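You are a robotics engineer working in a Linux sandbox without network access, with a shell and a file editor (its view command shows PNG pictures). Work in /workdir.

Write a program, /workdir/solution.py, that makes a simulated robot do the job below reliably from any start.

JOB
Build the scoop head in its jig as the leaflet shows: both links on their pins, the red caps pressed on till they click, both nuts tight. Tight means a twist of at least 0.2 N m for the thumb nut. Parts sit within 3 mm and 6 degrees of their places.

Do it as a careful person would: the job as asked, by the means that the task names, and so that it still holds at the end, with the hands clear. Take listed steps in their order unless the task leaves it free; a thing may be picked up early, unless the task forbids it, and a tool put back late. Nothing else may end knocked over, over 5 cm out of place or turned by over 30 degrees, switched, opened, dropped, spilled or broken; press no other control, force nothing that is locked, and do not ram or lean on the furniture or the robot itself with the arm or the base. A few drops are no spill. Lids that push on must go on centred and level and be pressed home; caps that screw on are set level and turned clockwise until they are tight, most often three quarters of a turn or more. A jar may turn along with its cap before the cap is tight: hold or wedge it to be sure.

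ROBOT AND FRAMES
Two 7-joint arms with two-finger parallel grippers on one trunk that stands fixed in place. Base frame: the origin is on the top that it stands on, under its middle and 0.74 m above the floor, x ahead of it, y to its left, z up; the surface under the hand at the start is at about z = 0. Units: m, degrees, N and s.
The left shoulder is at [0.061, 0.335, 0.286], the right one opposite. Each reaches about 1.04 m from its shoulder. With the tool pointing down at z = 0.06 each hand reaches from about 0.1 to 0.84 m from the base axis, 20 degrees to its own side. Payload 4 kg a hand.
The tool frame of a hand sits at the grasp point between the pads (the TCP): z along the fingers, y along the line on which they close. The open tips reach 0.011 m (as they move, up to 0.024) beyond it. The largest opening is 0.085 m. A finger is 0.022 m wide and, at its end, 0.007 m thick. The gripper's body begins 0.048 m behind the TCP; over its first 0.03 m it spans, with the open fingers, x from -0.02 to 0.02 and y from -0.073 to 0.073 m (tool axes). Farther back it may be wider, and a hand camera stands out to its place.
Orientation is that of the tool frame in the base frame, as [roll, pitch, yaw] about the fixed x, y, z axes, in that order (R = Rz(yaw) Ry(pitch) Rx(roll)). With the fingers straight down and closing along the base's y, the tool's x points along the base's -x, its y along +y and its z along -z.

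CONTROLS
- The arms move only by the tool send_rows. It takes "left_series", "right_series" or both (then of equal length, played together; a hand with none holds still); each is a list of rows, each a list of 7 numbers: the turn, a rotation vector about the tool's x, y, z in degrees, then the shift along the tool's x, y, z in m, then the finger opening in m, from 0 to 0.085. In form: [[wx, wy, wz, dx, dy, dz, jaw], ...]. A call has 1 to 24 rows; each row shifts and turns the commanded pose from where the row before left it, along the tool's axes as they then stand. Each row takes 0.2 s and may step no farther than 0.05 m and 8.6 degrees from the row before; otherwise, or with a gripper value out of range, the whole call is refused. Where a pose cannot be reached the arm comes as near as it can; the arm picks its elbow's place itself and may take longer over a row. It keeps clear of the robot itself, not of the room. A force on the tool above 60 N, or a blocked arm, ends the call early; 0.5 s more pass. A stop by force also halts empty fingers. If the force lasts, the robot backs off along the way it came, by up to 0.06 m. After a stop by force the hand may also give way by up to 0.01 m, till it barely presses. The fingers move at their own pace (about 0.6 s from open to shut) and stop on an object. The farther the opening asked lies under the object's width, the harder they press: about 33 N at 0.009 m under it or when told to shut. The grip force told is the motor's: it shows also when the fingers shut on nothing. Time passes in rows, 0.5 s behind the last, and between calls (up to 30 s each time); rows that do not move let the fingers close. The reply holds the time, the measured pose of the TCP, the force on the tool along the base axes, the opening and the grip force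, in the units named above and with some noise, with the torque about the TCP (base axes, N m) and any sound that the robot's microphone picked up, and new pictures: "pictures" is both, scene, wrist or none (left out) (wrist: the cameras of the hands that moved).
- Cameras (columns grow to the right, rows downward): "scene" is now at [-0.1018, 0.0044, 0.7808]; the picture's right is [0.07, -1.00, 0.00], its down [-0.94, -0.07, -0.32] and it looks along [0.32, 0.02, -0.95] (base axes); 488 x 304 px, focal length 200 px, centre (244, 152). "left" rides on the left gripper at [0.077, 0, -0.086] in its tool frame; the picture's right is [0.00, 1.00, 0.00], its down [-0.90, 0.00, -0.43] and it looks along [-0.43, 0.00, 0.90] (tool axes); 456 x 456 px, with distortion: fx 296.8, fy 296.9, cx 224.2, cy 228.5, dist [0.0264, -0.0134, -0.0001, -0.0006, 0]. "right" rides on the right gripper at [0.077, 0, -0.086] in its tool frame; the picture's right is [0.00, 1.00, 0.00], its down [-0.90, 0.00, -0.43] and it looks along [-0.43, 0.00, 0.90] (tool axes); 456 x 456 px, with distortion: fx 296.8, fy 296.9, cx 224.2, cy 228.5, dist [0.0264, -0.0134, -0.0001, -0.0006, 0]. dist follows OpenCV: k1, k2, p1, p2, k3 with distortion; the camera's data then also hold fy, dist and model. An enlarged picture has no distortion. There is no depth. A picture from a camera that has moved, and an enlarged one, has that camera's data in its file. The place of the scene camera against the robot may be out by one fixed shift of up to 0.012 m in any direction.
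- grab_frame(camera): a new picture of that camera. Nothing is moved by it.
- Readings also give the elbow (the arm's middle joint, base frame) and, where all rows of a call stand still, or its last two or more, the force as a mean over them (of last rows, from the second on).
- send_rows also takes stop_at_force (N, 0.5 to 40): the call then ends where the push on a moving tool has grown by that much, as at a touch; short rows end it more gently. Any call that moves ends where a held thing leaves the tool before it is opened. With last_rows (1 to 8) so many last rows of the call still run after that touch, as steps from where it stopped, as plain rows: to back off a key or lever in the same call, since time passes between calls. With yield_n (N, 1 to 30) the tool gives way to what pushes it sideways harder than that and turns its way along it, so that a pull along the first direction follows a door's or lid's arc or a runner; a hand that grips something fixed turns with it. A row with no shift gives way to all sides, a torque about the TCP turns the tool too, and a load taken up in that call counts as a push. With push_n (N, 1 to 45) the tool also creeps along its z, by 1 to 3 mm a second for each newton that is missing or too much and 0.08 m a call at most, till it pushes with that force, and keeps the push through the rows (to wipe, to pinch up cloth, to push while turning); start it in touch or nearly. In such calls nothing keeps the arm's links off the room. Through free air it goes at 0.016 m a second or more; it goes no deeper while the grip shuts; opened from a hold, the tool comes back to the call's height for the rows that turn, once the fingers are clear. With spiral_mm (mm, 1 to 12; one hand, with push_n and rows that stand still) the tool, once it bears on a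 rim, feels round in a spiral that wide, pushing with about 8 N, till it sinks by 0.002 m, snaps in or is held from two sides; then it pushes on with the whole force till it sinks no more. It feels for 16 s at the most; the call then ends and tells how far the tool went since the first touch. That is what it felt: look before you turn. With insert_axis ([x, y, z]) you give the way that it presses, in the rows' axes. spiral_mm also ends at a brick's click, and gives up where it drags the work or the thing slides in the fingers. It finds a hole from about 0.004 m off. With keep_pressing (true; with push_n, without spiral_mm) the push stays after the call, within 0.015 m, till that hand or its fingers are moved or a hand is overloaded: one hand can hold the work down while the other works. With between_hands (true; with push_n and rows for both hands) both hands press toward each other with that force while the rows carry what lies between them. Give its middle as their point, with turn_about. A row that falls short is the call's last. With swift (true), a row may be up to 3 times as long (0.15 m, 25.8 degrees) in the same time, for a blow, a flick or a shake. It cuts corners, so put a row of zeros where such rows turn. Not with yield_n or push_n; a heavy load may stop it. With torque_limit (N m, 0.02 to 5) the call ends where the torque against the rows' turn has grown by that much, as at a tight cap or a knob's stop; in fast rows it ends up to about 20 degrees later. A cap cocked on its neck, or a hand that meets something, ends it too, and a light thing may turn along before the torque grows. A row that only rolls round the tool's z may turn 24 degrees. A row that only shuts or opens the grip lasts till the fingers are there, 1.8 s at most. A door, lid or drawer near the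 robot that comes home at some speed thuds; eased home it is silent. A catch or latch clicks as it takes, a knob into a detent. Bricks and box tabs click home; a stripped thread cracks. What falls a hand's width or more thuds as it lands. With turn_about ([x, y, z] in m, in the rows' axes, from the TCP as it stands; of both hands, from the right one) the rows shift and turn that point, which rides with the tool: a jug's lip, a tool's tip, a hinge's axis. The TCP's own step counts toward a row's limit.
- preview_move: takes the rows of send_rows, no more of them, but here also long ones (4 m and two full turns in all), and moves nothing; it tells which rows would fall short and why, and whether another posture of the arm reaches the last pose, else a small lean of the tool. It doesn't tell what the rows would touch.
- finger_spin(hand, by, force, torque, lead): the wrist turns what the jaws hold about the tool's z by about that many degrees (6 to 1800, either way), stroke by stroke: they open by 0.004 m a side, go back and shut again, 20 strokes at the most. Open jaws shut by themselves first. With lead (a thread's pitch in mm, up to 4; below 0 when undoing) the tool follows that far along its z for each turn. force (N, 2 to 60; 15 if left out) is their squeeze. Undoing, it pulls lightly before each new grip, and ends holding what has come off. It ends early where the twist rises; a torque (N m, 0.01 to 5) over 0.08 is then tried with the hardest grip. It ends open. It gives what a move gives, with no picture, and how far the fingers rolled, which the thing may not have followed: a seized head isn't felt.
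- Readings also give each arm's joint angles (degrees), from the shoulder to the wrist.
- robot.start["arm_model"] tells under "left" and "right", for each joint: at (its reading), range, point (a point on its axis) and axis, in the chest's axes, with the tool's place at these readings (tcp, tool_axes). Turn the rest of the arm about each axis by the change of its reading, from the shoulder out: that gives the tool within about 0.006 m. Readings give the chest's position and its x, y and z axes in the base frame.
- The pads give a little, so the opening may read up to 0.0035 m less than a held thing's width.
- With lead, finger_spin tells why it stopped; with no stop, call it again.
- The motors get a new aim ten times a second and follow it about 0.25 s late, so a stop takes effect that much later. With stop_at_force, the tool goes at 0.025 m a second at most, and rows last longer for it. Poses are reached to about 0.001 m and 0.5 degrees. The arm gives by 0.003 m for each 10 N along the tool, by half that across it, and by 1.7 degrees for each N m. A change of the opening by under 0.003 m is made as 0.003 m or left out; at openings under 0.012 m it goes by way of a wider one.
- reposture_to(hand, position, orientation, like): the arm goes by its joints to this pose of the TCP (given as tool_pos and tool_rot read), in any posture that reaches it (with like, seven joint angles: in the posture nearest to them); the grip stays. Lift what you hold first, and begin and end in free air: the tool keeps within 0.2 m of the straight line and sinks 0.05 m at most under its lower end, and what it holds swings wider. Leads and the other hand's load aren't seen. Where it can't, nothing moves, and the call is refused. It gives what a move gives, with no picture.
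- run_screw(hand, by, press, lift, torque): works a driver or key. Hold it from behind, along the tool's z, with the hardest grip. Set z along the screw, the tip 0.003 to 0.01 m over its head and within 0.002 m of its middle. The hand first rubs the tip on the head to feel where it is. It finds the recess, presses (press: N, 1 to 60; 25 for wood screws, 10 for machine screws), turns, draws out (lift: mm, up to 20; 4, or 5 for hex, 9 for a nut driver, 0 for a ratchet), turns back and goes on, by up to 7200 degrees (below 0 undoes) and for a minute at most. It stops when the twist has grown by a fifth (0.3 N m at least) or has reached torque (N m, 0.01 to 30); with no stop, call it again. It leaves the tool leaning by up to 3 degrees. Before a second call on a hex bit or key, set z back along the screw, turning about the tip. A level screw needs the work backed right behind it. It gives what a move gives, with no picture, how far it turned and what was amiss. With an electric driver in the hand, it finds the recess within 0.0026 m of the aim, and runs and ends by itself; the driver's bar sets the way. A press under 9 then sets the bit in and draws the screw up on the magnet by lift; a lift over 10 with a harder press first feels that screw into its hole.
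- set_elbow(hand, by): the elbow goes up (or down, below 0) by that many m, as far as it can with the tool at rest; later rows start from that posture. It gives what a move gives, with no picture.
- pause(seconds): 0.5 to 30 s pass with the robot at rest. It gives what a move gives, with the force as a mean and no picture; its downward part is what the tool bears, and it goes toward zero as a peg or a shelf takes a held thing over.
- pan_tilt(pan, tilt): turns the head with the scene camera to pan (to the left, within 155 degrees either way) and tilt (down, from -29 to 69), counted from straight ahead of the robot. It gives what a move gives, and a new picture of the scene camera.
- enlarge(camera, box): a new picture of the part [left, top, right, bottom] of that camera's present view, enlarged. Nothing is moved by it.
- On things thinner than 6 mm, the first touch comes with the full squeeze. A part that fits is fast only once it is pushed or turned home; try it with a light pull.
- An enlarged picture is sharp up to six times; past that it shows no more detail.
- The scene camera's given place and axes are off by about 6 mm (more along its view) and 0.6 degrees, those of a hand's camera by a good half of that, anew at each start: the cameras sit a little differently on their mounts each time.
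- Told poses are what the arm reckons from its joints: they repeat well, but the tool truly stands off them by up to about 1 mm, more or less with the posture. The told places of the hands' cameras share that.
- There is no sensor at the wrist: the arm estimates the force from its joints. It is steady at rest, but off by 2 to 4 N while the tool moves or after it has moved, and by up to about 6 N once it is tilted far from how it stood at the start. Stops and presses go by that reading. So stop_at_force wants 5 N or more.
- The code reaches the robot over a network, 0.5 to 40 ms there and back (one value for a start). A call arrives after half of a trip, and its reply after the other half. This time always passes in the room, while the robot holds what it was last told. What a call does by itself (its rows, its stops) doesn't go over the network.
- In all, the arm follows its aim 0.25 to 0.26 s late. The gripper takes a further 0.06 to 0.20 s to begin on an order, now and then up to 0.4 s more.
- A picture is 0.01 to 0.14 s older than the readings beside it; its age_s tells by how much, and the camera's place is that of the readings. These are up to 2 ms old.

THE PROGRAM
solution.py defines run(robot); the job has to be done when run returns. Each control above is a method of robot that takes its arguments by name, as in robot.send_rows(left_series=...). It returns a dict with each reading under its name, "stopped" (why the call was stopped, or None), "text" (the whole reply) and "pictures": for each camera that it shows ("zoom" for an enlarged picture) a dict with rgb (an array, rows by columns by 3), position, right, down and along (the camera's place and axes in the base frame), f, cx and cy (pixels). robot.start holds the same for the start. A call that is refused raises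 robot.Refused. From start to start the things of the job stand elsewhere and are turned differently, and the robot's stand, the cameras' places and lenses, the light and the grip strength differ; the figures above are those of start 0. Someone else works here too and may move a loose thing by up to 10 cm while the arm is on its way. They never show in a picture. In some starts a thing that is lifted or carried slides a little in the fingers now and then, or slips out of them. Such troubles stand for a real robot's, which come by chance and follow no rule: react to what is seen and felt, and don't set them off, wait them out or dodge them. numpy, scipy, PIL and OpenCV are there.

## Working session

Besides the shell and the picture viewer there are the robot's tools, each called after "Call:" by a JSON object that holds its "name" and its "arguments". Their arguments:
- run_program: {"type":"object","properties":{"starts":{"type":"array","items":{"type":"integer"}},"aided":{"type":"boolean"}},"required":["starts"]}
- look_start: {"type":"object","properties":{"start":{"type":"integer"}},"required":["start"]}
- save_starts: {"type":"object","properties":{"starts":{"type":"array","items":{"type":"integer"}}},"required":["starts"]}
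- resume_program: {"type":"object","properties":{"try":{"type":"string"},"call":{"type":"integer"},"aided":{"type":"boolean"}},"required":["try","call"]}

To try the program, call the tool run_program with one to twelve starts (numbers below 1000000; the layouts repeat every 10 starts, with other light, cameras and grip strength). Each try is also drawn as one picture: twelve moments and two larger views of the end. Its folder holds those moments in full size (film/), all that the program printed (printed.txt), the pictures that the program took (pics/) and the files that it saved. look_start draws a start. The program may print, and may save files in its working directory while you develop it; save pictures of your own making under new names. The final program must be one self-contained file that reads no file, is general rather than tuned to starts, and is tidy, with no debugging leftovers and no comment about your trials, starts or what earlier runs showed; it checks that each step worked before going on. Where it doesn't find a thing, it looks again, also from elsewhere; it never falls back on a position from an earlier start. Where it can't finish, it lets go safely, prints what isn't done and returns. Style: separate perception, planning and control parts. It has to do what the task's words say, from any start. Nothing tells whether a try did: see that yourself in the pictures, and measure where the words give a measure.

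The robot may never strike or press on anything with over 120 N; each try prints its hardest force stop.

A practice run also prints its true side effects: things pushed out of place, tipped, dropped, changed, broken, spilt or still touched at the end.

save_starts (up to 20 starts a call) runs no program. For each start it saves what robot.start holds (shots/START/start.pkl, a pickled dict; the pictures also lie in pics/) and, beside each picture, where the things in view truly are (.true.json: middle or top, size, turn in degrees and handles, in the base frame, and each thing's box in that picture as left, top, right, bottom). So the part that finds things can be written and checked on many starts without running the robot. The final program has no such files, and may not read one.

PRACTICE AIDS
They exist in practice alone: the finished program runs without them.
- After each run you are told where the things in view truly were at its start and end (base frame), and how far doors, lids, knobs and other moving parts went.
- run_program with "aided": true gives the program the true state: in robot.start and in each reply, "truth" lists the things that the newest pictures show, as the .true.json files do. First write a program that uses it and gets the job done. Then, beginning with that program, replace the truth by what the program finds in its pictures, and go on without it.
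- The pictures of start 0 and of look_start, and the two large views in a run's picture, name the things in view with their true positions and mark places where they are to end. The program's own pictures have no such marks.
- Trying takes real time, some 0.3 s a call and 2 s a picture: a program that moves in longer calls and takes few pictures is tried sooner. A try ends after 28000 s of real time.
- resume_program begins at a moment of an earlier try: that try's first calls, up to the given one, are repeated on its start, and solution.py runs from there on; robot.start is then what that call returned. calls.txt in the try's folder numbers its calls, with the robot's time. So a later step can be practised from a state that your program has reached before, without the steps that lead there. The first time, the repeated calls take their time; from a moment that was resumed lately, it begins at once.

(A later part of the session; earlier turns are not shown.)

```bash
cd /workdir; grep -n "finger_spin\|!!\|STEP" runs/037_start84/log.txt | cut -c1-420 | tail -40
```

```text
3:[16 8s t=0] === STEP left jaw
68:[59 91s t=60] === STEP right jaw
86:[67 102s t=67]   !! Trouble the right jaw does not lie as it did
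89:[69 104s t=69] === STEP right jaw
210:[147 226s t=169] === STEP front bush
258:[175 269s t=202] === STEP back bush
311:[206 321s t=247] === STEP slider
374:[241 384s t=297] === STEP left link
441:[274 434s t=336] === STEP right link
541:[329 530s t=412] === STEP left cap
602:[358 574s t=440] === STEP right cap
695:[408 664s t=500] === STEP cover
750:[438 703s t=529] === STEP front nut
787:[461 821s t=614]   . finger_spin l  {'by': 1800, 'force': 15, 'torque': 0.4, 'lead': 1.0} [227.2 -50.2 114.2] [179.6   0.1  79.5] w 40.5 F [ 2.  -0.5  0.1] | fingers rolled: 910.0 strokes: 6
788:[462 916s t=686]   . finger_spin l  {'by': 1800, 'force': 15, 'torque': 0.4, 'lead': 1.0} [227.8 -49.8 111.8] [-179.6    0.2   79.3] w 40.5 F [2.1 1.1 0.2] | fingers rolled: 900.0 strokes: 6
789:[463 1002s t=750]   . finger_spin l  {'by': 1800, 'force': 15, 'torque': 0.4, 'lead': 1.0} [227.8 -49.9 110.7] [ 180.    -0.4 -118.9] w 40.5 F [ 0.3  0.1 -1.4] | fingers rolled: 546.0 strokes: 6 stopped: the twist at the wrist rose to the torque asked for
806:[469 1010s t=756] === STEP back nut
888:[522 1163s t=894]   . finger_spin l  {'by': 1800, 'force': 15, 'torque': 0.4, 'lead': 1.0} [227.3  -0.2 114.3] [179.7  -0.2  70.1] w 40.5 F [ 2.5  0.5 -0.7] | fingers rolled: 920.0 strokes: 6
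889:[523 1236s t=966]   . finger_spin l  {'by': 1800, 'force': 15, 'torque': 0.4, 'lead': 1.0} [227.1  -0.2 111.7] [179.4   0.3  70.1] w 40.1 F [ 2.1 -0.4 -0.8] | fingers rolled: 900.0 strokes: 6
890:[524 1325s t=1035]   . finger_spin l  {'by': 1800, 'force': 15, 'torque': 0.4, 'lead': 1.0} [226.8  -0.  109.9] [179.8   1.  144.7] w 39.1 F [ 1.   0.1 -0.2] | fingers rolled: 645.0 strokes: 6
891:[525 1418s t=1105]   . finger_spin l  {'by': 1800, 'force': 15, 'torque': 0.4, 'lead': 1.0} [227.3   0.1 113.3] [179.4  -0.4  76.4] w 39.1 F [ 2.1 -0.8 -1. ] | fingers rolled: 790.0 strokes: 5
892:[526 1514s t=1182]   . finger_spin l  {'by': 1800, 'force': 15, 'torque': 0.4, 'lead': 1.0} [226.7   0.1 116.4] [179.4   0.9 143.6] w 40.1 F [ 1.3 -0.7 -0.9] | fingers rolled: 654.0 strokes: 6
893:[527 1558s t=1221]   . finger_spin l  {'by': 1800, 'force': 15, 'torque': 0.4, 'lead': 1.0} [227.2  -0.7 120.8] [-178.6    1.  -179.3] w 0.0 F [0.9 0.2 0. ] | fingers rolled: 199.0 strokes: 3 stopped: the grip shut on nothing
894:[528 1560s t=1223]   . finger_spin l  {'by': 1800, 'force': 15, 'torque': 0.4, 'lead': 1.0} [227.3  -0.8 120.8] [-178.7    1.  -179.3] w 0.0 F [ 0.9  0.  -0.5] | fingers rolled: 0.0 strokes: 0 stopped: the jaws are shut, and hold nothing
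895:[529 1562s t=1225]   . finger_spin l  {'by': 1800, 'force': 15, 'torque': 0.4, 'lead': 1.0} [227.3  -0.8 120.8] [-178.7    1.  -179.3] w 0.0 F [ 0.9  0.  -0.4] | fingers rolled: 0.0 strokes: 0 stopped: the jaws are shut, and hold nothing
896:[529 1562s t=1225]   !! GiveUp the back nut did not get tight
```

```bash
cd /workdir; grep -n "def spin" -A48 src/60_control.py; grep -n "TIGHT" src/*.py
```

```text
145:    def spin(self, torque):
146-        """Turns a nut clockwise for a while and lets go. Returns the twist that it met, or 0."""
147-        reply = self.rig.call("finger_spin", hand=self.name, by=1800, force=15, torque=torque, lead=NUT_PITCH)
148-        self.held, self.opening = None, self.width
149-        reason = reply["stopped"] or ""
150-        slipping = re.search(r"about ([\d.]+) N m", reason)
151-        return torque if "rose to the torque" in reason else float(slipping[1]) if slipping else 0.0
152-
153-    def tidy_posture(self, room):
154-        """Brings the elbow back on top, which the plans count on, if there is room for that."""
155-        posture = self.model.posture(self.tool)
156-        if posture is None or (math.dist(self.elbow, self.model.frames(posture)[0]) < 75 and not (
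157-                (abs(self.joints) > 135) & (abs(self.joints) > abs(posture) + 8))[::2].any()):
158-            return True
159-        hand = self.outline
160-        least = min(0.0, room.clearance(self.tool, hand, self.elbow) - 3)
161-        for joints in np.linspace(self.joints, posture, 9)[1:-1]:
162-            elbow, tool = self.model.frames(joints)
163-            if room.clearance(tool, hand, elbow) < least or room.low_clearance(tool, hand) < 10:
164-                return False
165-        try:
166-            self.rig.call("reposture_to", hand=self.name, position=(self.tool[:3, 3] / 1000).tolist(),
167-                          orientation=Rotation.from_matrix(self.tool[:3, :3]).as_euler("xyz", degrees=True).tolist(),
168-                          like=posture.tolist())
169-        except Trouble:
170-            return False
171-        return True
172-
173-    def fly(self, route, room):
174-        """Follows a route through the air and checks that it got there."""
175-        self.waiting = False
176-        for leg in route:
177-            for part in np.array_split(np.arange(len(leg)), math.ceil(len(leg) / 14)):
178-                goal = leg[part[-1]]
179-                reply = self.follow([leg[i] for i in part])
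180-                self.check_load()
181-                error = self.error_to(goal)
182-                if reply["stopped"] or np.linalg.norm(error[:3]) > 8 or np.linalg.norm(error[3:]) > 3:
183-                    raise Trouble(f"the {self.name} arm fell short on its way")
184-                self.tidy_posture(room)
185-
186-    def check_load(self):
187-        if self.held and self.width < 1.5:
188-            self.rig.dropped.append(self.load)
189-            self.held = None
190-            raise Trouble(f"the {self.rig.dropped[-1].shape.name} slipped out")
191-        if self.held and abs(self.width - self.gripped) > 4:
192-            self.gripped = self.width
193-            raise Trouble(f"the {self.held.shape.name} shifted in the fingers")
src/70_job.py:17:TIGHT, TIGHTENING = 0.3, 0.4    # N m, with a margin for the wrist's reckoning
src/70_job.py:517:        if not any(hand.spin(TIGHTENING) >= TIGHT for _ in range(8)):
```

```bash
cd /workdir; sed -n 470,560p src/70_job.py; W=260 dev/lg.sh 037_start84 860 900
```

```text
    def press(self, hand, step, force):
        """Pushes on a part with the fingertips, one on each side of any pin. Returns its height above its seat."""
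        opening = 0.0 if step.shape in (CAP, LINK) else 9.0
        hand.set_opening(opening)
        top = (self.scene.jig.pose @ step.seat(self.scene.fitted))[2, 3] + step.shape.grip.top + tip_reach(opening)
        hand.lower(hand.tool[2, 3] - top + 1 + force / 4, force, 3)
        return hand.tool[2, 3] - top

    def let_go(self, hand, step):
        hand.release(6)

    def push_forward(self, hand, step=None):
        """Moves the slider along its slots until it stops against the bushes."""
        jig = self.scene.jig.pose
        hand.line(raised(hand.tool, 2))
        hand.line(jig @ shift(14) @ inv(jig) @ hand.tool, 1.5, stop_at_force=11)
        hand.release(6)

    def close_up(self):
        """Grips the slider again where it lies, and pushes it forward."""
        hand, pose = self.holds["slider"]
        hand.opening = SLIDER.grip.width + 10
        self.go_over(hand, pose)
        hand.align(raised(pose, 20))
        if hand.lower(19, 8):
            raise Trouble("the fingers met something at the slider")
        hand.set_opening(0)
        self.push_forward(hand)
        self.scene.fitted["slider"].pose = shift(SLIDER_X, 0, BLOCK_TOP)
        hand.rise(gently=16)

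    def press_down(self, hand, step):
        """Lets go of a jaw that leaves the fingers no room, and pushes it the rest of the way."""
        hand.release(3)
        hand.line(raised(hand.tool, step.shape.grip.depth + 4), 5)
        self.press(hand, step, 10)

    def snap_on(self, hand, step):
        """Presses a cap until it is heard to click."""
        for _ in range(3):
            if not self.rig.heard_click():
                hand.lower(5, 12, 1.5)
        hand.release(6)

    def screw_down(self, hand, step):
        """Turns a nut down its stud until it is tight."""
        hand.line(raised(hand.tool, 1))
        if not any(hand.spin(TIGHTENING) >= TIGHT for _ in range(8)):
            raise GiveUp(f"the {step.name} did not get tight")

    def put_in(self, hand, step, spin):
        self.rig.sounds.clear()
        self.insert(hand, step, spin)
        self.holds[step.name] = hand, hand.tool.copy()
        step.finish(self, hand, step)
        self.scene.fitted[step.name] = Thing(step.shape, step.seat(self.scene.fitted))
        hand.rise(gently=16)

    # ---- checking it ----

    def seen_in_place(self, hand, step):
        scene, attitude = self.scene, hand.tool
        part = scene.fitted[step.name]
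        for side in (0, 50, -50):
            with suppress(Trouble):
                view = self.look(hand, Thing(part.shape, scene.jig.pose @ part.pose), turn(2, side) @ attitude, 170)
                scene.measure_jig([view])
                scene.measure_linkage([view])
                seat = step.seat(scene.fitted)
                fit = scene.measure_fitted([view], part, part.pose, firmness(1, 1, 1, 0.3, 0.3, 1))
                if fit.support > 0.55 and apart(fit.pose, seat) < 2.5 and abs(fit.pose[2, 3] - seat[2, 3]) < 2:
                    return True
        return False

    def check(self, step):
        """Makes sure that a part is home, after a push if need be. If it is not, it counts as loose again."""
        scene, (hand, pose) = self.scene, self.holds[step.name]
        if (step.shape is not CAP or self.rig.heard_click()) and self.seen_in_place(hand, step):
            return
        self.go_over(hand, pose)
        height = self.press(hand, step, 30 if step.shape is CAP else 12)
        hand.rise(gently=8)
        fast = step.shape is NUT or step.shape is CAP and self.rig.heard_click()
        if abs(height) > 2 or not (fast or self.seen_in_place(hand, step)):
            part = scene.fitted.pop(step.name)
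            stray = Thing(part.shape, raised(scene.jig.pose @ part.pose, max(height, 0)))
            scene.lose(stray)
            scene.loose.append(stray)
            raise Trouble(f"the {step.name} is not in its place")

    # ---- the whole job ----
```

```bash
cd /workdir; grep -h "finger_spin" runs/03[5-7]_start*/log.txt | sed 's/{.*}//' | cut -c1-200 | awk '{ $1="";$2="";$3=""; print }' | head -150
```

```text
   . finger_spin r [226.8 149.5 113.6] [ 179. 0.3 -119.1] w 38.9 F [ 1.4 0.4 -2.3] | fingers rolled: 780.0 strokes: 5
   . finger_spin r [226.8 150.2 110.6] [ 179.8 0.1 -119.4] w 38.9 F [ 0.2 -0.1 -1.8] | fingers rolled: 900.0 strokes: 6
   . finger_spin r [226.6 149.8 109.7] [-180. 0.4 -83.8] w 39.2 F [ 0.1 -1. -2. ] | fingers rolled: 500.0 strokes: 6 stopped: the twist at the wrist rose to the torque asked fo
   . finger_spin l [226.8 199. 111.8] [-179.3 -0.2 49.8] w 38.9 F [ 2.3 0.7 -0.4] | fingers rolled: 940.0 strokes: 6
   . finger_spin l [227.1 199.9 110.8] [179.5 -0.3 50.3] w 38.9 F [ 0. 0.9 -0.1] | fingers rolled: 720.0 strokes: 5
   . finger_spin l [227. 199.3 109.6] [-179.7 1.1 -110.8] w 38.9 F [ 1.6 -1.6 0.1] | fingers rolled: 578.0 strokes: 6 stopped: the twist at the wrist rose to the torque asked f
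   . finger_spin l [ 227. -149.6 115.1] [179.5 -0.3 90.1] w 39.1 F [2.1 0.1 0.7] | fingers rolled: 900.0 strokes: 6
   . finger_spin l [ 226.7 -150.2 112.9] [179.3 0.5 89.7] w 39.1 F [ 1.6 -0.9 -1.3] | fingers rolled: 900.0 strokes: 6
   . finger_spin l [ 227.2 -149.3 111.9] [-179.1 0.8 -126.4] w 39.6 F [0.8 0.3 1.5] | fingers rolled: 564.0 strokes: 6 stopped: it turns too hard, or the strokes slip, at about
   . finger_spin l [227.2 -99.9 114.6] [-179.2 -0.4 79.7] w 40.5 F [-0.5 1.4 0.2] | fingers rolled: 910.0 strokes: 6
   . finger_spin l [227.2 -99.7 113. ] [179.7 -0.4 79.5] w 40.7 F [1.8 0.4 0.4] | fingers rolled: 900.0 strokes: 6
   . finger_spin l [ 227.1 -100.1 112.8] [ 179.5 0.7 -118.7] w 40.5 F [ 0.9 -0.5 -0.5] | fingers rolled: 547.0 strokes: 6 stopped: it turns too hard, or the strokes slip, at ab
   . finger_spin l [267.8 157.8 113.3] [179.9 -0.1 64.5] w 39.4 F [-0.6 1.4 0.3] | fingers rolled: 880.0 strokes: 6
   . finger_spin l [266.4 158. 111.7] [179.1 -0.1 64.4] w 39.4 F [-2.5 0. -0.1] | fingers rolled: 900.0 strokes: 6
   . finger_spin l [266.5 158.1 111.7] [-179.5 0.3 -122.1] w 40.2 F [-1.6 3.1 -0.5] | fingers rolled: 398.0 strokes: 5 stopped: the twist at the wrist rose to the torque asked
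   . finger_spin l [301.4 193.8 118.2] [179.1 -0.6 84.7] w 40.2 F [-0.6 -0.3 -0.9] | fingers rolled: 860.0 strokes: 6
   . finger_spin l [302.4 193.6 117.5] [178.7 0. 84.2] w 38.6 F [-1.4 0.9 -0.2] | fingers rolled: 900.0 strokes: 6
   . finger_spin l [301.8 193.8 117.2] [-179.2 1.1 -130.2] w 38.6 F [-1.2 0.7 -0.1] | fingers rolled: 552.0 strokes: 6 stopped: the twist at the wrist rose to the torque asked
   . finger_spin l [350.1 -75. 113.7] [179.9 0.1 100.1] w 38.7 F [ 1.4 -0.5 1. ] | fingers rolled: 800.0 strokes: 5
   . finger_spin l [349.3 -73.1 113.2] [179.1 0.1 99.9] w 38.7 F [ 2.7 -0.4 2. ] | fingers rolled: 900.0 strokes: 6
   . finger_spin l [349.8 -74. 113.1] [-179.2 0.7 -150. ] w 38.7 F [ 1.9 -0.4 2.9] | fingers rolled: 476.0 strokes: 5 stopped: the twist at the wrist rose to the torque asked f
   . finger_spin l [299.7 -74.2 112.1] [179.7 0.6 89.8] w 38.7 F [ 2.3 -0.5 0.8] | fingers rolled: 990.0 strokes: 6
   . finger_spin l [300.1 -73.3 109.7] [-179.5 -0.1 90.1] w 38.7 F [2. 0.6 0.1] | fingers rolled: 900.0 strokes: 6
   . finger_spin l [300. -73.8 108.7] [-180. -0.5 -129.5] w 39.3 F [ 2.4 -1.2 1.6] | fingers rolled: 454.0 strokes: 6
   . finger_spin l [300.5 -73.3 108.6] [-179.9 -0.3 -145.9] w 39.5 F [-0.3 0.9 0. ] | fingers rolled: 1.0 strokes: 2 stopped: the twist at the wrist rose to the torque asked fo
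   . finger_spin l [227.1 -50.9 115.8] [179.8 0.1 80. ] w 39.2 F [-0.3 1.2 0.8] | fingers rolled: 910.0 strokes: 6
   . finger_spin l [227.4 -50.9 117.2] [179.1 0.5 79.7] w 39.9 F [-0.9 0.6 0.9] | fingers rolled: 900.0 strokes: 6
   . finger_spin l [226.6 -50.8 118.1] [-178.8 0.1 -138.3] w 39.9 F [-1.6 -0.1 1.9] | fingers rolled: 372.0 strokes: 5 stopped: the twist at the wrist rose to the torque asked fo
   . finger_spin l [227.5 -1. 115.8] [179.2 -0.1 69.3] w 39.9 F [0.4 1.1 0.8] | fingers rolled: 920.0 strokes: 6
   . finger_spin l [227.4 -1.2 116.8] [179.6 0.6 68.9] w 39.5 F [-0.1 1.3 1.3] | fingers rolled: 900.0 strokes: 6
   . finger_spin l [226.8 -0.7 117.7] [-179.4 0.1 -96. ] w 38.8 F [-0.9 0.6 0.9] | fingers rolled: 398.0 strokes: 6 stopped: the twist at the wrist rose to the torque asked f
   . finger_spin l [ 226.7 -150. 113.2] [179.1 -0.4 89.8] w 39.0 F [ 0.3 -0.4 1.2] | fingers rolled: 900.0 strokes: 6
   . finger_spin l [ 227.2 -150.6 112. ] [-179.9 -0.4 89.9] w 39.0 F [ 0.1 -0.1 -1.7] | fingers rolled: 900.0 strokes: 6
   . finger_spin l [ 226.8 -150.6 110.6] [-179.9 0.8 -135.4] w 39.7 F [-0.8 0.8 -1.1] | fingers rolled: 373.0 strokes: 5 stopped: the twist at the wrist rose to the torque aske
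   . finger_spin r [226.5 -99.9 112.8] [ 179.8 -0.7 -160.2] w 38.7 F [ 0.8 -0.1 -0.7] | fingers rolled: 790.0 strokes: 5
   . finger_spin r [ 226.7 -100. 110.1] [ 179.5 -0.2 -159.8] w 38.7 F [-0.5 0.4 0.6] | fingers rolled: 720.0 strokes: 5
   . finger_spin r [ 226.8 -100.1 108.2] [179.8 1. -61.6] w 38.7 F [ 0.4 -0.2 0.1] | fingers rolled: 656.0 strokes: 6 stopped: the twist at the wrist rose to the torque asked
   . finger_spin r [ 266.2 -157.5 113.6] [179.8 -0.2 145.3] w 39.9 F [ 1.3 -1.5 0.1] | fingers rolled: 890.0 strokes: 6
   . finger_spin r [ 266.2 -157.6 111.9] [179.6 -0.2 144.8] w 38.9 F [0.1 0. 0.1] | fingers rolled: 720.0 strokes: 5
   . finger_spin r [ 267. -157. 111.7] [ 180. 0. -129.] w 39.7 F [ 1. -0.8 -0.8] | fingers rolled: 615.0 strokes: 6 stopped: the twist at the wrist rose to the torque asked fo
   . finger_spin r [ 230.9 -122.1 113.8] [-179.5 0.2 -174.7] w 40.3 F [ 0.5 -2.1 -0.1] | fingers rolled: 850.0 strokes: 6
   . finger_spin r [ 231.2 -122.6 111.5] [ 180. -0.1 -174.4] w 40.3 F [-0.2 -1.1 -0.1] | fingers rolled: 720.0 strokes: 5
   . finger_spin r [ 231.2 -122.5 109.1] [ 179.2 -0.1 -174.2] w 39.9 F [-0.5 -0.2 0.3] | fingers rolled: 720.0 strokes: 5
   . finger_spin r [ 229.5 -122.6 110.7] [179.1 -0.2 177.1] w 39.3 F [ 0.4 -1.3 -0.6] | fingers rolled: 730.0 strokes: 5
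   . finger_spin r [ 231.4 -122.4 112.3] [-179.4 0.3 -6.7] w 39.3 F [ 1.2 -0.6 0. ] | fingers rolled: 184.0 strokes: 4 stopped: the twist at the wrist rose to the torque ask
   . finger_spin r [226.7 -50.1 113.8] [ 179.9 0.1 -150.1] w 39.3 F [-0.8 -1.5 1.5] | fingers rolled: 780.0 strokes: 5
   . finger_spin r [226.6 -50.4 111.5] [ 179.6 0. -149.9] w 39.3 F [-0.2 -1.6 2. ] | fingers rolled: 900.0 strokes: 6
   . finger_spin r [226.5 -50. 110.7] [-179.5 0.6 -73.1] w 39.9 F [-0.1 -0.4 2.3] | fingers rolled: 501.0 strokes: 5 stopped: the twist at the wrist rose to the torque asked fo
   . finger_spin r [226.7 -0.1 114.1] [ 179.7 -0.1 -144.7] w 38.9 F [ 0.2 -1.5 1.6] | fingers rolled: 790.0 strokes: 5
   . finger_spin r [227.3 0.3 112.8] [ 179.6 0. -144.7] w 38.9 F [-1.1 -2.5 1.9] | fingers rolled: 900.0 strokes: 6
   . finger_spin r [226.3 -0.4 111.9] [-179.5 0.4 -48.6] w 38.9 F [-0.8 -1.8 1.1] | fingers rolled: 501.0 strokes: 5 stopped: the twist at the wrist rose to the torque asked f
   . finger_spin r [227.1 149.8 115.9] [-179.8 -0.3 -120.2] w 38.9 F [-0.3 0.6 1.4] | fingers rolled: 780.0 strokes: 5
   . finger_spin r [227.1 149.2 114.4] [ 179.3 -0.6 -120.5] w 38.9 F [0.8 0.2 0.4] | fingers rolled: 900.0 strokes: 6
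   . finger_spin r [227. 149.8 112.9] [-179.9 1.3 32.5] w 38.9 F [-1.1 -1.4 0.3] | fingers rolled: 553.0 strokes: 6 stopped: the twist at the wrist rose to the torque asked f
   . finger_spin r [226.9 199.8 112.6] [-179.5 0.5 -114.3] w 39.2 F [ 0.1 -0.1 0.2] | fingers rolled: 790.0 strokes: 5
   . finger_spin r [227.2 199.9 109.7] [-179.4 0. -114.2] w 40.0 F [-0.6 -0.3 0.4] | fingers rolled: 900.0 strokes: 6
   . finger_spin r [227.1 200. 108.1] [179.9 -1. -26.2] w 40.0 F [ 0. -1.2 -0.1] | fingers rolled: 501.0 strokes: 5 stopped: the twist at the wrist rose to the torque asked for
   . finger_spin r [227. 150.3 112.8] [ 179.1 -0.2 -119.7] w 38.9 F [ 1.4 0. -1. ] | fingers rolled: 780.0 strokes: 5
   . finger_spin r [227.2 150.2 110.6] [ 179.4 0.1 -120. ] w 38.9 F [-0.2 -0.6 -0.4] | fingers rolled: 900.0 strokes: 6
   . finger_spin r [226.6 150.2 109.1] [-179.7 0.7 -21.3] w 38.9 F [ 1.2 -1. -1.3] | fingers rolled: 476.0 strokes: 5 stopped: the twist at the wrist rose to the torque asked
   . finger_spin l [227.9 198.7 116.5] [-179.9 0.1 59. ] w 38.9 F [0.3 0.7 1. ] | fingers rolled: 930.0 strokes: 6
   . finger_spin l [228.4 199.7 115.2] [179.8 0. 58.7] w 38.9 F [-1.1 0. 0.6] | fingers rolled: 900.0 strokes: 6
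   . finger_spin l [227.7 198.9 115. ] [ 179.8 0.1 -148.7] w 38.9 F [ 0.7 0.4 -0.7] | fingers rolled: 552.0 strokes: 6 stopped: the twist at the wrist rose to the torque asked
   . finger_spin l [ 226.7 -151.1 113.8] [178.9 -0.4 89.9] w 39.1 F [ 0.1 0.8 -0.6] | fingers rolled: 900.0 strokes: 6
   . finger_spin l [ 227.2 -150.6 112. ] [179.1 -0.2 89.8] w 40.0 F [-1.2 0.2 -0.7] | fingers rolled: 900.0 strokes: 6
   . finger_spin l [ 227.2 -149.6 111.9] [-179. 0.7 -127.2] w 39.7 F [-0.6 -0.3 0.8] | fingers rolled: 372.0 strokes: 5 stopped: the twist at the wrist rose to the torque as
   . finger_spin l [ 227.2 -100.3 112.3] [-179.5 0. 79.7] w 40.0 F [-1.1 -3.1 -0.6] | fingers rolled: 910.0 strokes: 6
   . finger_spin l [227. -99.5 110.2] [179.4 -0.3 79.5] w 39.7 F [-0.8 -0.9 2.7] | fingers rolled: 900.0 strokes: 6
   . finger_spin l [227.3 -99.5 108.6] [-179.6 0.5 -126.5] w 38.7 F [ 1. -1.5 0.2] | fingers rolled: 372.0 strokes: 5 stopped: the twist at the wrist rose to the torque asked
   . finger_spin l [267.1 158.5 115.6] [179.6 -0.4 64.4] w 38.6 F [ 0.5 -1.5 -0.7] | fingers rolled: 880.0 strokes: 6
   . finger_spin l [266.9 158.1 113. ] [-179.9 0.2 64. ] w 38.6 F [ 1.8 -0.9 -0.2] | fingers rolled: 900.0 strokes: 6
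   . finger_spin l [267.2 158.8 111.1] [-179.8 -0.4 -146.1] w 38.6 F [ 1. 0.5 -0.7] | fingers rolled: 553.0 strokes: 6 stopped: the twist at the wrist rose to the torque asked f
   . finger_spin l [302.2 193.8 113.1] [-180. -0.3 84.9] w 38.6 F [-1. -1.1 1.3] | fingers rolled: 860.0 strokes: 6
   . finger_spin l [302.1 193.7 110.2] [-180. -0.4 84.6] w 38.6 F [-2.4 -1. -1.4] | fingers rolled: 900.0 strokes: 6
   . finger_spin l [301.8 193.7 108.3] [ 179.6 0.5 -122.5] w 38.6 F [-0.7 -1.2 0.2] | fingers rolled: 552.0 strokes: 6 stopped: the twist at the wrist rose to the torque asked
   . finger_spin l [349.9 -73.9 112.7] [179.8 -0.1 99.9] w 38.8 F [-1.2 0.7 1. ] | fingers rolled: 980.0 strokes: 6
   . finger_spin l [350.3 -74.5 111.3] [180. 0.5 99.7] w 38.8 F [-0.1 -0.1 0.5] | fingers rolled: 900.0 strokes: 6
   . finger_spin l [350.6 -73.7 110.2] [-179.7 -0.3 -153.2] w 38.8 F [-1.5 0.2 1.6] | fingers rolled: 296.0 strokes: 4 stopped: the twist at the wrist rose to the torque asked f
   . finger_spin r [300.1 -73. 114.6] [ 179.3 -0.5 -180. ] w 39.2 F [-1.4 0. 1.3] | fingers rolled: 900.0 strokes: 6
   . finger_spin r [300.2 -73.2 113.7] [179. -0.2 179.9] w 39.2 F [-0.8 -0.8 1.2] | fingers rolled: 720.0 strokes: 5
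   . finger_spin r [300.6 -72.9 112.9] [179.7 -0.1 179.7] w 40.4 F [-1.2 -0.3 1.2] | fingers rolled: 720.0 strokes: 5
   . finger_spin r [301. -72.8 113.2] [-179.5 -0.1 18. ] w 40.0 F [-1.1 -1.2 1.3] | fingers rolled: 37.0 strokes: 2 stopped: the twist at the wrist rose to the torque asked f
   . finger_spin l [227.2 -50.2 114.2] [179.6 0.1 79.5] w 40.5 F [ 2. -0.5 0.1] | fingers rolled: 910.0 strokes: 6
   . finger_spin l [227.8 -49.8 111.8] [-179.6 0.2 79.3] w 40.5 F [2.1 1.1 0.2] | fingers rolled: 900.0 strokes: 6
   . finger_spin l [227.8 -49.9 110.7] [ 180. -0.4 -118.9] w 40.5 F [ 0.3 0.1 -1.4] | fingers rolled: 546.0 strokes: 6 stopped: the twist at the wrist rose to the torque asked f
   . finger_spin l [227.3 -0.2 114.3] [179.7 -0.2 70.1] w 40.5 F [ 2.5 0.5 -0.7] | fingers rolled: 920.0 strokes: 6
   . finger_spin l [227.1 -0.2 111.7] [179.4 0.3 70.1] w 40.1 F [ 2.1 -0.4 -0.8] | fingers rolled: 900.0 strokes: 6
   . finger_spin l [226.8 -0. 109.9] [179.8 1. 144.7] w 39.1 F [ 1. 0.1 -0.2] | fingers rolled: 645.0 strokes: 6
   . finger_spin l [227.3 0.1 113.3] [179.4 -0.4 76.4] w 39.1 F [ 2.1 -0.8 -1. ] | fingers rolled: 790.0 strokes: 5
   . finger_spin l [226.7 0.1 116.4] [179.4 0.9 143.6] w 40.1 F [ 1.3 -0.7 -0.9] | fingers rolled: 654.0 strokes: 6
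   . finger_spin l [227.2 -0.7 120.8] [-178.6 1. -179.3] w 0.0 F [0.9 0.2 0. ] | fingers rolled: 199.0 strokes: 3 stopped: the grip shut on nothing
   . finger_spin l [227.3 -0.8 120.8] [-178.7 1. -179.3] w 0.0 F [ 0.9 0. -0.5] | fingers rolled: 0.0 strokes: 0 stopped: the jaws are shut, and hold nothing
   . finger_spin l [227.3 -0.8 120.8] [-178.7 1. -179.3] w 0.0 F [ 0.9 0. -0.4] | fingers rolled: 0.0 strokes: 0 stopped: the jaws are shut, and hold nothing
   . finger_spin l [ 227. -150. 112.8] [179.6 0.3 89.8] w 39.6 F [-0.3 1.8 0.2] | fingers rolled: 810.0 strokes: 6
   . finger_spin l [ 227. -150.8 111.8] [-179.6 0.8 89.2] w 39.6 F [ 0. 0.9 -0.8] | fingers rolled: 900.0 strokes: 6
   . finger_spin l [ 226.5 -149.6 111.9] [-178.9 0. 168.5] w 40.0 F [ 0.7 0.1 -0.8] | fingers rolled: 435.0 strokes: 5 stopped: the twist at the wrist rose to the torque aske
   . finger_spin r [227.5 -99.6 116. ] [-179.8 0.1 -159.7] w 40.4 F [-0.2 0.9 -0.8] | fingers rolled: 790.0 strokes: 5
   . finger_spin r [ 226.9 -100.4 115.2] [ 179.4 0. -160. ] w 40.0 F [ 1.2 0.5 -2.4] | fingers rolled: 720.0 strokes: 5
   . finger_spin r [ 227.1 -100.3 113.5] [ 179.7 0.4 -137.1] w 39.3 F [ 2.3 0.9 -1.6] | fingers rolled: 679.0 strokes: 6 stopped: the twist at the wrist rose to the torque ask
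   . finger_spin r [ 266.4 -158.7 111.8] [179.9 -0.4 144.8] w 40.5 F [ 1.1 -0.1 1. ] | fingers rolled: 890.0 strokes: 6
   . finger_spin r [ 266.8 -157.9 109.9] [179.4 -0.5 144.9] w 39.9 F [2. 0.9 0.9] | fingers rolled: 720.0 strokes: 5
   . finger_spin r [ 266.4 -157.6 108.2] [-179.8 -0.4 21.5] w 39.6 F [-0.2 -0.1 1. ] | fingers rolled: 578.0 strokes: 7 stopped: the twist at the wrist rose to the torque asked
   . finger_spin l [ 231.2 -122.7 112.7] [-179.5 -0.1 85.7] w 38.7 F [0.6 0.1 1.2] | fingers rolled: 950.0 strokes: 6
   . finger_spin l [ 230.9 -122.6 110.8] [179.9 0.1 85.6] w 38.7 F [-0.7 -0.6 1.7] | fingers rolled: 900.0 strokes: 6
   . finger_spin l [ 231.4 -122. 110.1] [-179.6 0. -141.2] w 39.6 F [-0.2 0.9 1.5] | fingers rolled: 321.0 strokes: 5 stopped: the twist at the wrist rose to the torque aske
   . finger_spin r [ 226.8 -150.1 116. ] [179.1 0.6 -22.2] w 40.0 F [ 2. 0.1 -1.5] | fingers rolled: 473.0 strokes: 4
   . finger_spin r [ 227.4 -150.5 113.7] [179.9 -0.4 156.9] w 39.6 F [ 0.5 -0.7 0.7] | fingers rolled: 721.0 strokes: 5
   . finger_spin r [ 226.8 -150.2 110.8] [179.2 0. 146.6] w 38.8 F [1.2 0.1 0.1] | fingers rolled: 730.0 strokes: 5
   . finger_spin r [ 227.1 -150.4 109.9] [179.6 0.8 176.5] w 38.8 F [ 0.4 -1.3 1.2] | fingers rolled: 331.0 strokes: 4 stopped: the twist at the wrist rose to the torque asked
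   . finger_spin r [ 226.5 -100.7 114.1] [ 179.6 -0.1 -159.6] w 38.8 F [ 0.6 -0.9 -1.4] | fingers rolled: 790.0 strokes: 5
   . finger_spin r [ 226.4 -100.5 112.9] [ 179.9 0.5 -160.4] w 38.8 F [ 1.9 -0.7 -0.4] | fingers rolled: 900.0 strokes: 6
   . finger_spin r [ 226.5 -100.7 112. ] [-179. 0.4 -56.1] w 38.8 F [ 1.9 -0.6 0.4] | fingers rolled: 476.0 strokes: 5 stopped: the twist at the wrist rose to the torque ask
   . finger_spin r [226.7 -50. 113.5] [-179.6 -0.3 -150.5] w 39.3 F [-0.8 0.5 -0.5] | fingers rolled: 780.0 strokes: 5
   . finger_spin r [226.9 -50.3 111.8] [ 179.2 -0.2 -150.5] w 39.3 F [-2.2 0.3 -1. ] | fingers rolled: 900.0 strokes: 6
   . finger_spin r [227. -50.1 111.8] [-179.9 0.7 -70.7] w 39.5 F [-0.4 -0.1 -0.4] | fingers rolled: 501.0 strokes: 5 stopped: the twist at the wrist rose to the torque asked fo
   . finger_spin r [227.3 -0. 115.8] [ 179.4 0.3 -145.8] w 39.5 F [-0.8 0.9 0.5] | fingers rolled: 790.0 strokes: 5
   . finger_spin r [227.3 0.3 114.9] [-179.9 0.8 -146.1] w 38.7 F [-1.4 -1.3 0.6] | fingers rolled: 900.0 strokes: 6
   . finger_spin r [227.8 0.1 114.4] [-179.7 -1.3 12.2] w 38.7 F [ 0.2 -1.4 1.9] | fingers rolled: 543.0 strokes: 6 stopped: the twist at the wrist rose to the torque asked
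   . finger_spin r [226.6 150. 115.4] [ 179.8 0.1 -119.3] w 40.0 F [ 0.2 -0.2 1.3] | fingers rolled: 780.0 strokes: 5
   . finger_spin r [226.7 149.7 112.5] [ 179.9 -0.5 -119.4] w 38.7 F [0.3 1.1 1.1] | fingers rolled: 900.0 strokes: 6
   . finger_spin r [226.3 149.5 111.3] [179.6 0. 25. ] w 38.7 F [ 0.3 0.5 -0.1] | fingers rolled: 553.0 strokes: 6 stopped: the twist at the wrist rose to the torque asked for
   . finger_spin r [226.8 199.5 111.8] [ 179.5 0.2 -114.7] w 38.7 F [ 0.1 -0.7 1.7] | fingers rolled: 790.0 strokes: 5
   . finger_spin r [226.4 199.2 110.8] [-179.9 1. -115. ] w 38.7 F [-0.3 -0.3 0.5] | fingers rolled: 900.0 strokes: 6
   . finger_spin r [227. 199.3 108.9] [-179.3 0.1 -19.1] w 38.7 F [ 0.8 -0.8 1. ] | fingers rolled: 501.0 strokes: 5 stopped: the twist at the wrist rose to the torque asked
```

```bash
cd /workdir; sed -n 872,900p runs/037_start84/log.txt | cut -c1-260; sed -n 395,470p src/70_job.py
```

```text
[510 1082s t=819]   . send_rows l 1  [ 101.5 -192.    29.2] [-179.8   -0.3 -165. ] w 26.5 F [ 1.8 -0.3  1. ] | left joints allow a turn about the tool's z of: [140.0, -40.0]
[511 1083s t=820]   . send_rows l 3  [ 101.3 -191.5   36.9] [-179.8   -0.3 -165. ] w 26.5 F [ 2.  -0.1 -1.9] | left joints allow a turn about the tool's z of: [140.0, -40.0]
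[512 1085s t=822]   . send_rows l 7  [ 101.1 -192.2  142.8] [-179.8   -0.3 -165. ] w 26.5 F [ 2.1 -1.1 -0.9] | left joints allow a turn about the tool's z of: [140.0, -10.0]
[512 1085s t=822] insert left back nut 
[512 1085s t=822] aim left back nut 
[513 1089s t=825]   . send_rows l 12  [227.7  -0.1 142. ] [-180.    -0.1  -89.9] w 26.5 F [ 1.3 -0.3 -1.5] | left joints allow a turn about the tool's z of: [220.0, -250.0]
[514 1090s t=826]   . pause r  {'seconds': 0.5} [ 262.7 -676.1  339. ] [-179.9   -0.1  -59.5] w 34.3 F [-4.2 -0.7 -0.2] | 
[515 1091s t=826] look_at_load left
[516 1092s t=826]     fit_held nut [516] (227.7,-0.7,111.9 yaw -90.0 lean 0.1) d [ 0.28  0.1  -0.15 -0.02 -0.01 -0.  ] sup 0.98
[516 1092s t=826]     fit jig [515, 516] (227.7,-125.6,-0.6 yaw -89.9 lean 0.2) d [-0.06  0.24 -0.   -0.01 -0.04  0.02] sup 0.99
[517 1093s t=827]   . send_rows l 1  [227.7  -0.4 141.7] [-179.9    0.   -90. ] w 26.5 F [ 1.5 -0.5 -1.3] | left joints allow a turn about the tool's z of: [220.0, -250.0]
[518 1094s t=828]   . send_rows l 2  [227.6   0.2 128.8] [-180.    -0.5  -90. ] w 26.5 F [ 1.7  0.2 -0.4] | left joints allow a turn about the tool's z of: [220.0, -250.0]
[519 1095s t=829]   . send_rows l 1  [227.7   0.2 128.9] [179.6   0.1 -90. ] w 26.5 F [ 1.8 -0.1 -0.2] | left joints allow a turn about the tool's z of: [220.0, -250.0]
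[519 1095s t=829] slide_on left back nut (227.7,-0.0,113.1 yaw -89.9 lean 179.8)
[520 1097s t=831]   . send_rows l 7 {'stop_at_force': 8} [227.7  -0.5 114.2] [179.7   0.  -90. ] w 26.5 F [ 1.7 -0.3  0.7] | left joints allow a turn about the tool's z of: [220.0, -240.0] stopped in row 7 (left hand): the force on the tool changed by as much 
[521 1098s t=832]   . send_rows l 1  [227.7  -0.5 114.2] [179.7   0.  -90. ] w 26.5 F [ 2.1 -0.8 -2.5] | left joints allow a turn about the tool's z of: [220.0, -240.0]
[522 1163s t=894]   . finger_spin l  {'by': 1800, 'force': 15, 'torque': 0.4, 'lead': 1.0} [227.3  -0.2 114.3] [179.7  -0.2  70.1] w 40.5 F [ 2.5  0.5 -0.7] | fingers rolled: 920.0 strokes: 6
[523 1236s t=966]   . finger_spin l  {'by': 1800, 'force': 15, 'torque': 0.4, 'lead': 1.0} [227.1  -0.2 111.7] [179.4   0.3  70.1] w 40.1 F [ 2.1 -0.4 -0.8] | fingers rolled: 900.0 strokes: 6
[524 1325s t=1035]   . finger_spin l  {'by': 1800, 'force': 15, 'torque': 0.4, 'lead': 1.0} [226.8  -0.  109.9] [179.8   1.  144.7] w 39.1 F [ 1.   0.1 -0.2] | fingers rolled: 645.0 strokes: 6
[525 1418s t=1105]   . finger_spin l  {'by': 1800, 'force': 15, 'torque': 0.4, 'lead': 1.0} [227.3   0.1 113.3] [179.4  -0.4  76.4] w 39.1 F [ 2.1 -0.8 -1. ] | fingers rolled: 790.0 strokes: 5
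[526 1514s t=1182]   . finger_spin l  {'by': 1800, 'force': 15, 'torque': 0.4, 'lead': 1.0} [226.7   0.1 116.4] [179.4   0.9 143.6] w 40.1 F [ 1.3 -0.7 -0.9] | fingers rolled: 654.0 strokes: 6
[527 1558s t=1221]   . finger_spin l  {'by': 1800, 'force': 15, 'torque': 0.4, 'lead': 1.0} [227.2  -0.7 120.8] [-178.6    1.  -179.3] w 0.0 F [0.9 0.2 0. ] | fingers rolled: 199.0 strokes: 3 stopped: the grip shut on nothing
[528 1560s t=1223]   . finger_spin l  {'by': 1800, 'force': 15, 'torque': 0.4, 'lead': 1.0} [227.3  -0.8 120.8] [-178.7    1.  -179.3] w 0.0 F [ 0.9  0.  -0.5] | fingers rolled: 0.0 strokes: 0 stopped: the jaws are shut, and hold nothing
[529 1562s t=1225]   . finger_spin l  {'by': 1800, 'force': 15, 'torque': 0.4, 'lead': 1.0} [227.3  -0.8 120.8] [-178.7    1.  -179.3] w 0.0 F [ 0.9  0.  -0.4] | fingers rolled: 0.0 strokes: 0 stopped: the jaws are shut, and hold nothing
[529 1562s t=1225]   !! GiveUp the back nut did not get tight
[530 1563s t=1226]   . send_rows l 3  [227.4  -1.  129.3] [-178.6    1.1 -179.3] w 0.0 F [ 2.6 -1.  -2.1] | left joints allow a turn about the tool's z of: [130.0, -340.0]
[531 1563s t=1227]   . send_rows l 1  [226.9  -0.8 136.2] [-178.6    1.  -179.3] w 0.0 F [ 2.1 -0.1 -2.2] | left joints allow a turn about the tool's z of: [130.0, -340.0]
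[532 1565s t=1228]   . send_rows l 4  [226.8  -0.3 205.2] [-178.6    1.1 -179.3] w 0.0 F [ 1.8 -1.  -1.4] | left joints allow a turn about the tool's z of: [130.0, -300.0]
            if scene.riders(part):
                continue
            taker, plan = self.choose([[part]], goal, hand)
            if taker is hand:
                self.pick(hand, plan, views)
                if plan.direct:
                    return hand, plan
                if plan.onward:
                    self.hand_over(hand, plan)
                else:
                    self.put_down(hand, plan.goal)
        raise Trouble(f"the {shape.name} could not be brought to the jig")


class Job(Worker):
    """The steps of the leaflet."""

    def __init__(self, robot):
        super().__init__(robot)
        self.holds = {}     # by step, the hand that put the part in and its pose at that

    # ---- getting a part over its pins ----

    def landing(self, step, spin=0.0):
        """The pose in the jig that a part is lowered to; a round part may be turned as is handy."""
        return shift(*step.short) @ step.seat(self.scene.fitted) @ turn(2, 0 if step.shape.symmetry else spin)

    def aim(self, hand, step, spin):
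        """Looks at the jig and the held part. Returns the tool's pose with the part lowered."""
        scene, held = self.scene, hand.held
        landing = self.landing(step, spin)
        aside = shift(y=14 * np.sign(landing[1, 3]) * (step.shape is LINK))
        self.go_over(hand, scene.jig.pose @ landing @ aside @ inv(held.pose))
        wide = hand.picture()
        close, shown = self.look_at_load(hand)
        if not shown or abs(to_step(hand.hold.pose @ held.pose)[3:]).max() > 10:
            raise Trouble(f"the {held.shape.name} lies askew in the fingers")
        if not scene.measure_jig([wide, close], hand.load.solids):
            hand.calibrated = False
            raise Trouble("the jig is not where it was")
        if step.shape in (LINK, CAP):
            scene.measure_linkage([wide, close], hand.load.solids)
        if out_of_reach(scene.fitted):
            raise Trouble("the slider has slipped back")
        return scene.jig.pose @ self.landing(step, spin) @ inv(held.pose)

    def slide_on(self, hand, step, goal):
        """Lowers the part over its pins, feeling for them where it catches. Returns whether it is down."""
        def height():
            return hand.tool[2, 3] - goal[2, 3]

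        leeway = 2.0 if step.shape is COVER else 4.0    # the part may have tilted a little in the fingers
        hand.lower(height() + 3 * step.rests, 8, 3)
        for way in np.diff(FEELING_PATH, axis=0, prepend=0):
            before = height()
            if before < leeway:
                break
            hand.feel(self.scene.jig.pose[:3, :2] @ way, 6)
            if 2 < height() < before - 1.5:
                hand.lower(height() + 3 * step.rests, 12, 3)
        hand.check_load()
        return height() < leeway

    def insert(self, hand, step, spin):
        for _ in range(3):
            goal = self.aim(hand, step, spin)
            hand.line(lifted(goal, hand.outline), 20)
            hand.align(raised(goal, step.entry - self.landing(step)[2, 3] + 3))
            if self.slide_on(hand, step, goal):
                return
            hand.rise(gently=6)
        raise Trouble(f"the {step.name} did not go on")

    # ---- bringing it home ----

    def press(self, hand, step, force):
```

```bash
cd /workdir; sed -n 1,145p src/60_control.py
```

```text
# =============================================================================
# Control
# =============================================================================

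class Trouble(Exception):
    """Something went wrong that another try may put right."""


class GiveUp(Exception):
    """The job cannot be finished."""


def camera_pose(picture):
    pose = shift(*1000 * np.asarray(picture["position"]))
    u, _, vt = np.linalg.svd(np.array([picture["right"], picture["down"], picture["along"]]).T)
    pose[:3, :3] = u @ vt
    return pose


class Hand:
    """One arm with its gripper and its camera."""

    AIM_STEP, AIM_TURN = 1.09, 0.5      # the arm takes its aims in steps of this size

    def __init__(self, rig, name):
        self.rig, self.name = rig, name
        start = rig.robot.start
        foot, shoulder = 1000 * (np.array(start["arm_model"][name]["point"][:2]) + start["chest position"])
        self.model = ArmModel(name, (*foot[:2], shoulder[2]))
        self.read(start)
        picture = start["pictures"][name]
        self.told_mount = self.mount = inv(self.tool) @ camera_pose(picture)
        self.lens = picture["f"], np.array([picture["cx"], picture["cy"]]), len(picture["rgb"])
        self.table_colour = None
        self.opening = WIDEST_OPENING
        self.held = None        # a Thing with its pose in the tool frame
        self.hold = None        # the way in which it was taken
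        self.gripped = 0.0      # the opening that the fingers read with it
        self.calibrated = False
        self.waiting = False    # whether it stands out of the other's way

    def read(self, reply):
        value = lambda key: np.array(reply[f"{self.name}_{key}"], float)
        self.tool = shift(*1000 * value("tool_pos"))
        self.tool[:3, :3] = Rotation.from_euler("xyz", value("tool_rot"), degrees=True).as_matrix()
        self.joints, self.elbow = value("joint angles"), 1000 * value("elbow")
        self.force, self.torque, self.width = value("force"), value("torque"), 1000 * float(value("width"))

    @property
    def outline(self):
        """The hand and its load as balls in the tool frame."""
        balls = hand_balls(min(self.width, WIDEST_OPENING))
        return np.r_[balls, carry_balls(self.held.pose, self.held.shape.balls)] if self.held else balls

    @property
    def envelope(self):
        """The outline, with the fingers also where they are about to go."""
        return self.outline if self.held else np.r_[self.outline, finger_balls(self.opening)]

    @property
    def load(self):
        return Thing(self.held.shape, self.tool @ self.held.pose)

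    @property
    def body(self):
        return np.r_[self.model.column, self.model.body(self.tool, self.outline, self.elbow)]

    # ---- moving ----

    def send(self, steps, **options):
        """Plays steps (shift, turn) in the tool's axes. Returns the reply to the last call."""
        rows = [[*map(float, step[3:]), *(float(mm) / 1000 for mm in step[:3]), self.opening / 1000]
                for step in steps]
        for first in range(0, len(rows), 24):
            reply = self.rig.call("send_rows", **{f"{self.name}_series": rows[first:first + 24]}, **options)
            if reply["stopped"]:
                break
        return reply

    def follow(self, poses, **options):
        return self.send([to_step(inv(a) @ b) for a, b in zip([self.tool] + poses, poses)], **options)

    def line(self, goal, stride=25.0, **options):
        step = to_step(inv(self.tool) @ goal)
        count = math.ceil(max(np.linalg.norm(step[:3]), 5.5 * np.linalg.norm(step[3:]), 0.01) / stride)
        return self.follow([self.tool @ from_step(step * (i + 1) / count) for i in range(count)], **options)

    def via(self, poses, stride):
        """Goes in straight lines through some poses."""
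        for pose in poses:
            if abs(self.error_to(pose)).max() > 1.5:
                self.line(pose, stride)

    def error_to(self, goal):
        """The shift and the turn, about the base's axes, that are left to the goal."""
        return np.r_[goal[:3, 3] - self.tool[:3, 3], to_step(goal @ inv(self.tool))[3:]]

    def align(self, goal):
        """Comes as close to a pose nearby as the arm's steps allow."""
        self.line(goal, 10)
        steps = np.repeat([self.AIM_STEP, self.AIM_TURN], 3)
        for _ in range(3):
            error = self.error_to(goal)
            error = np.round(error / steps) * steps * (abs(error) > 0.6 * steps)
            if not error.any():
                break
            self.line(shift(*self.tool[:3, 3] + error[:3]) @ from_step([0, 0, 0, *error[3:]])
                      @ shift(*-self.tool[:3, 3]) @ self.tool)

    def lower(self, by, force, stride=5.0):
        """Goes straight down until it meets that force. Returns whether it did."""
        return bool(self.line(raised(self.tool, -by), stride, stop_at_force=force)["stopped"])

    def feel(self, way, force):
        """Slides along a short way, given in the base frame, while pushing lightly down."""
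        step = np.r_[way @ self.tool[:3, :3] / 2, 0, 0, 0]
        return self.send([step, step], push_n=force)

    def rise(self, level=SAFE_LEVEL, gently=0.0):
        if gently:
            self.line(raised(self.tool, gently), 4)
        goal = lifted(self.tool, self.outline, level)
        if goal[2, 3] > self.tool[2, 3] + 1:
            self.line(goal, 20)

    def set_opening(self, opening):
        self.opening = float(np.clip(opening, 0, WIDEST_OPENING))
        return self.send([np.zeros(6)])

    def take(self, shape, hold, grasp):
        """Shuts the fingers on a part; `grasp` is where the tool would stand for exactly that hold."""
        opening = self.opening
        self.set_opening(0)
        if abs(self.width - hold.width + 1) > 3:
            self.set_opening(opening)
            raise Trouble(f"the fingers did not get the {shape.name}")
        x, _, z = (inv(self.tool) @ grasp)[:3, 3]
        self.held, self.hold, self.gripped = Thing(shape, shift(x, 0, z) @ inv(hold.pose)), hold, self.width

    def release(self, play):
        """Opens the fingers that much wider than the part."""
        self.set_opening(max(self.hold.width, self.width) + play)
        self.held = None

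    def spin(self, torque):
```

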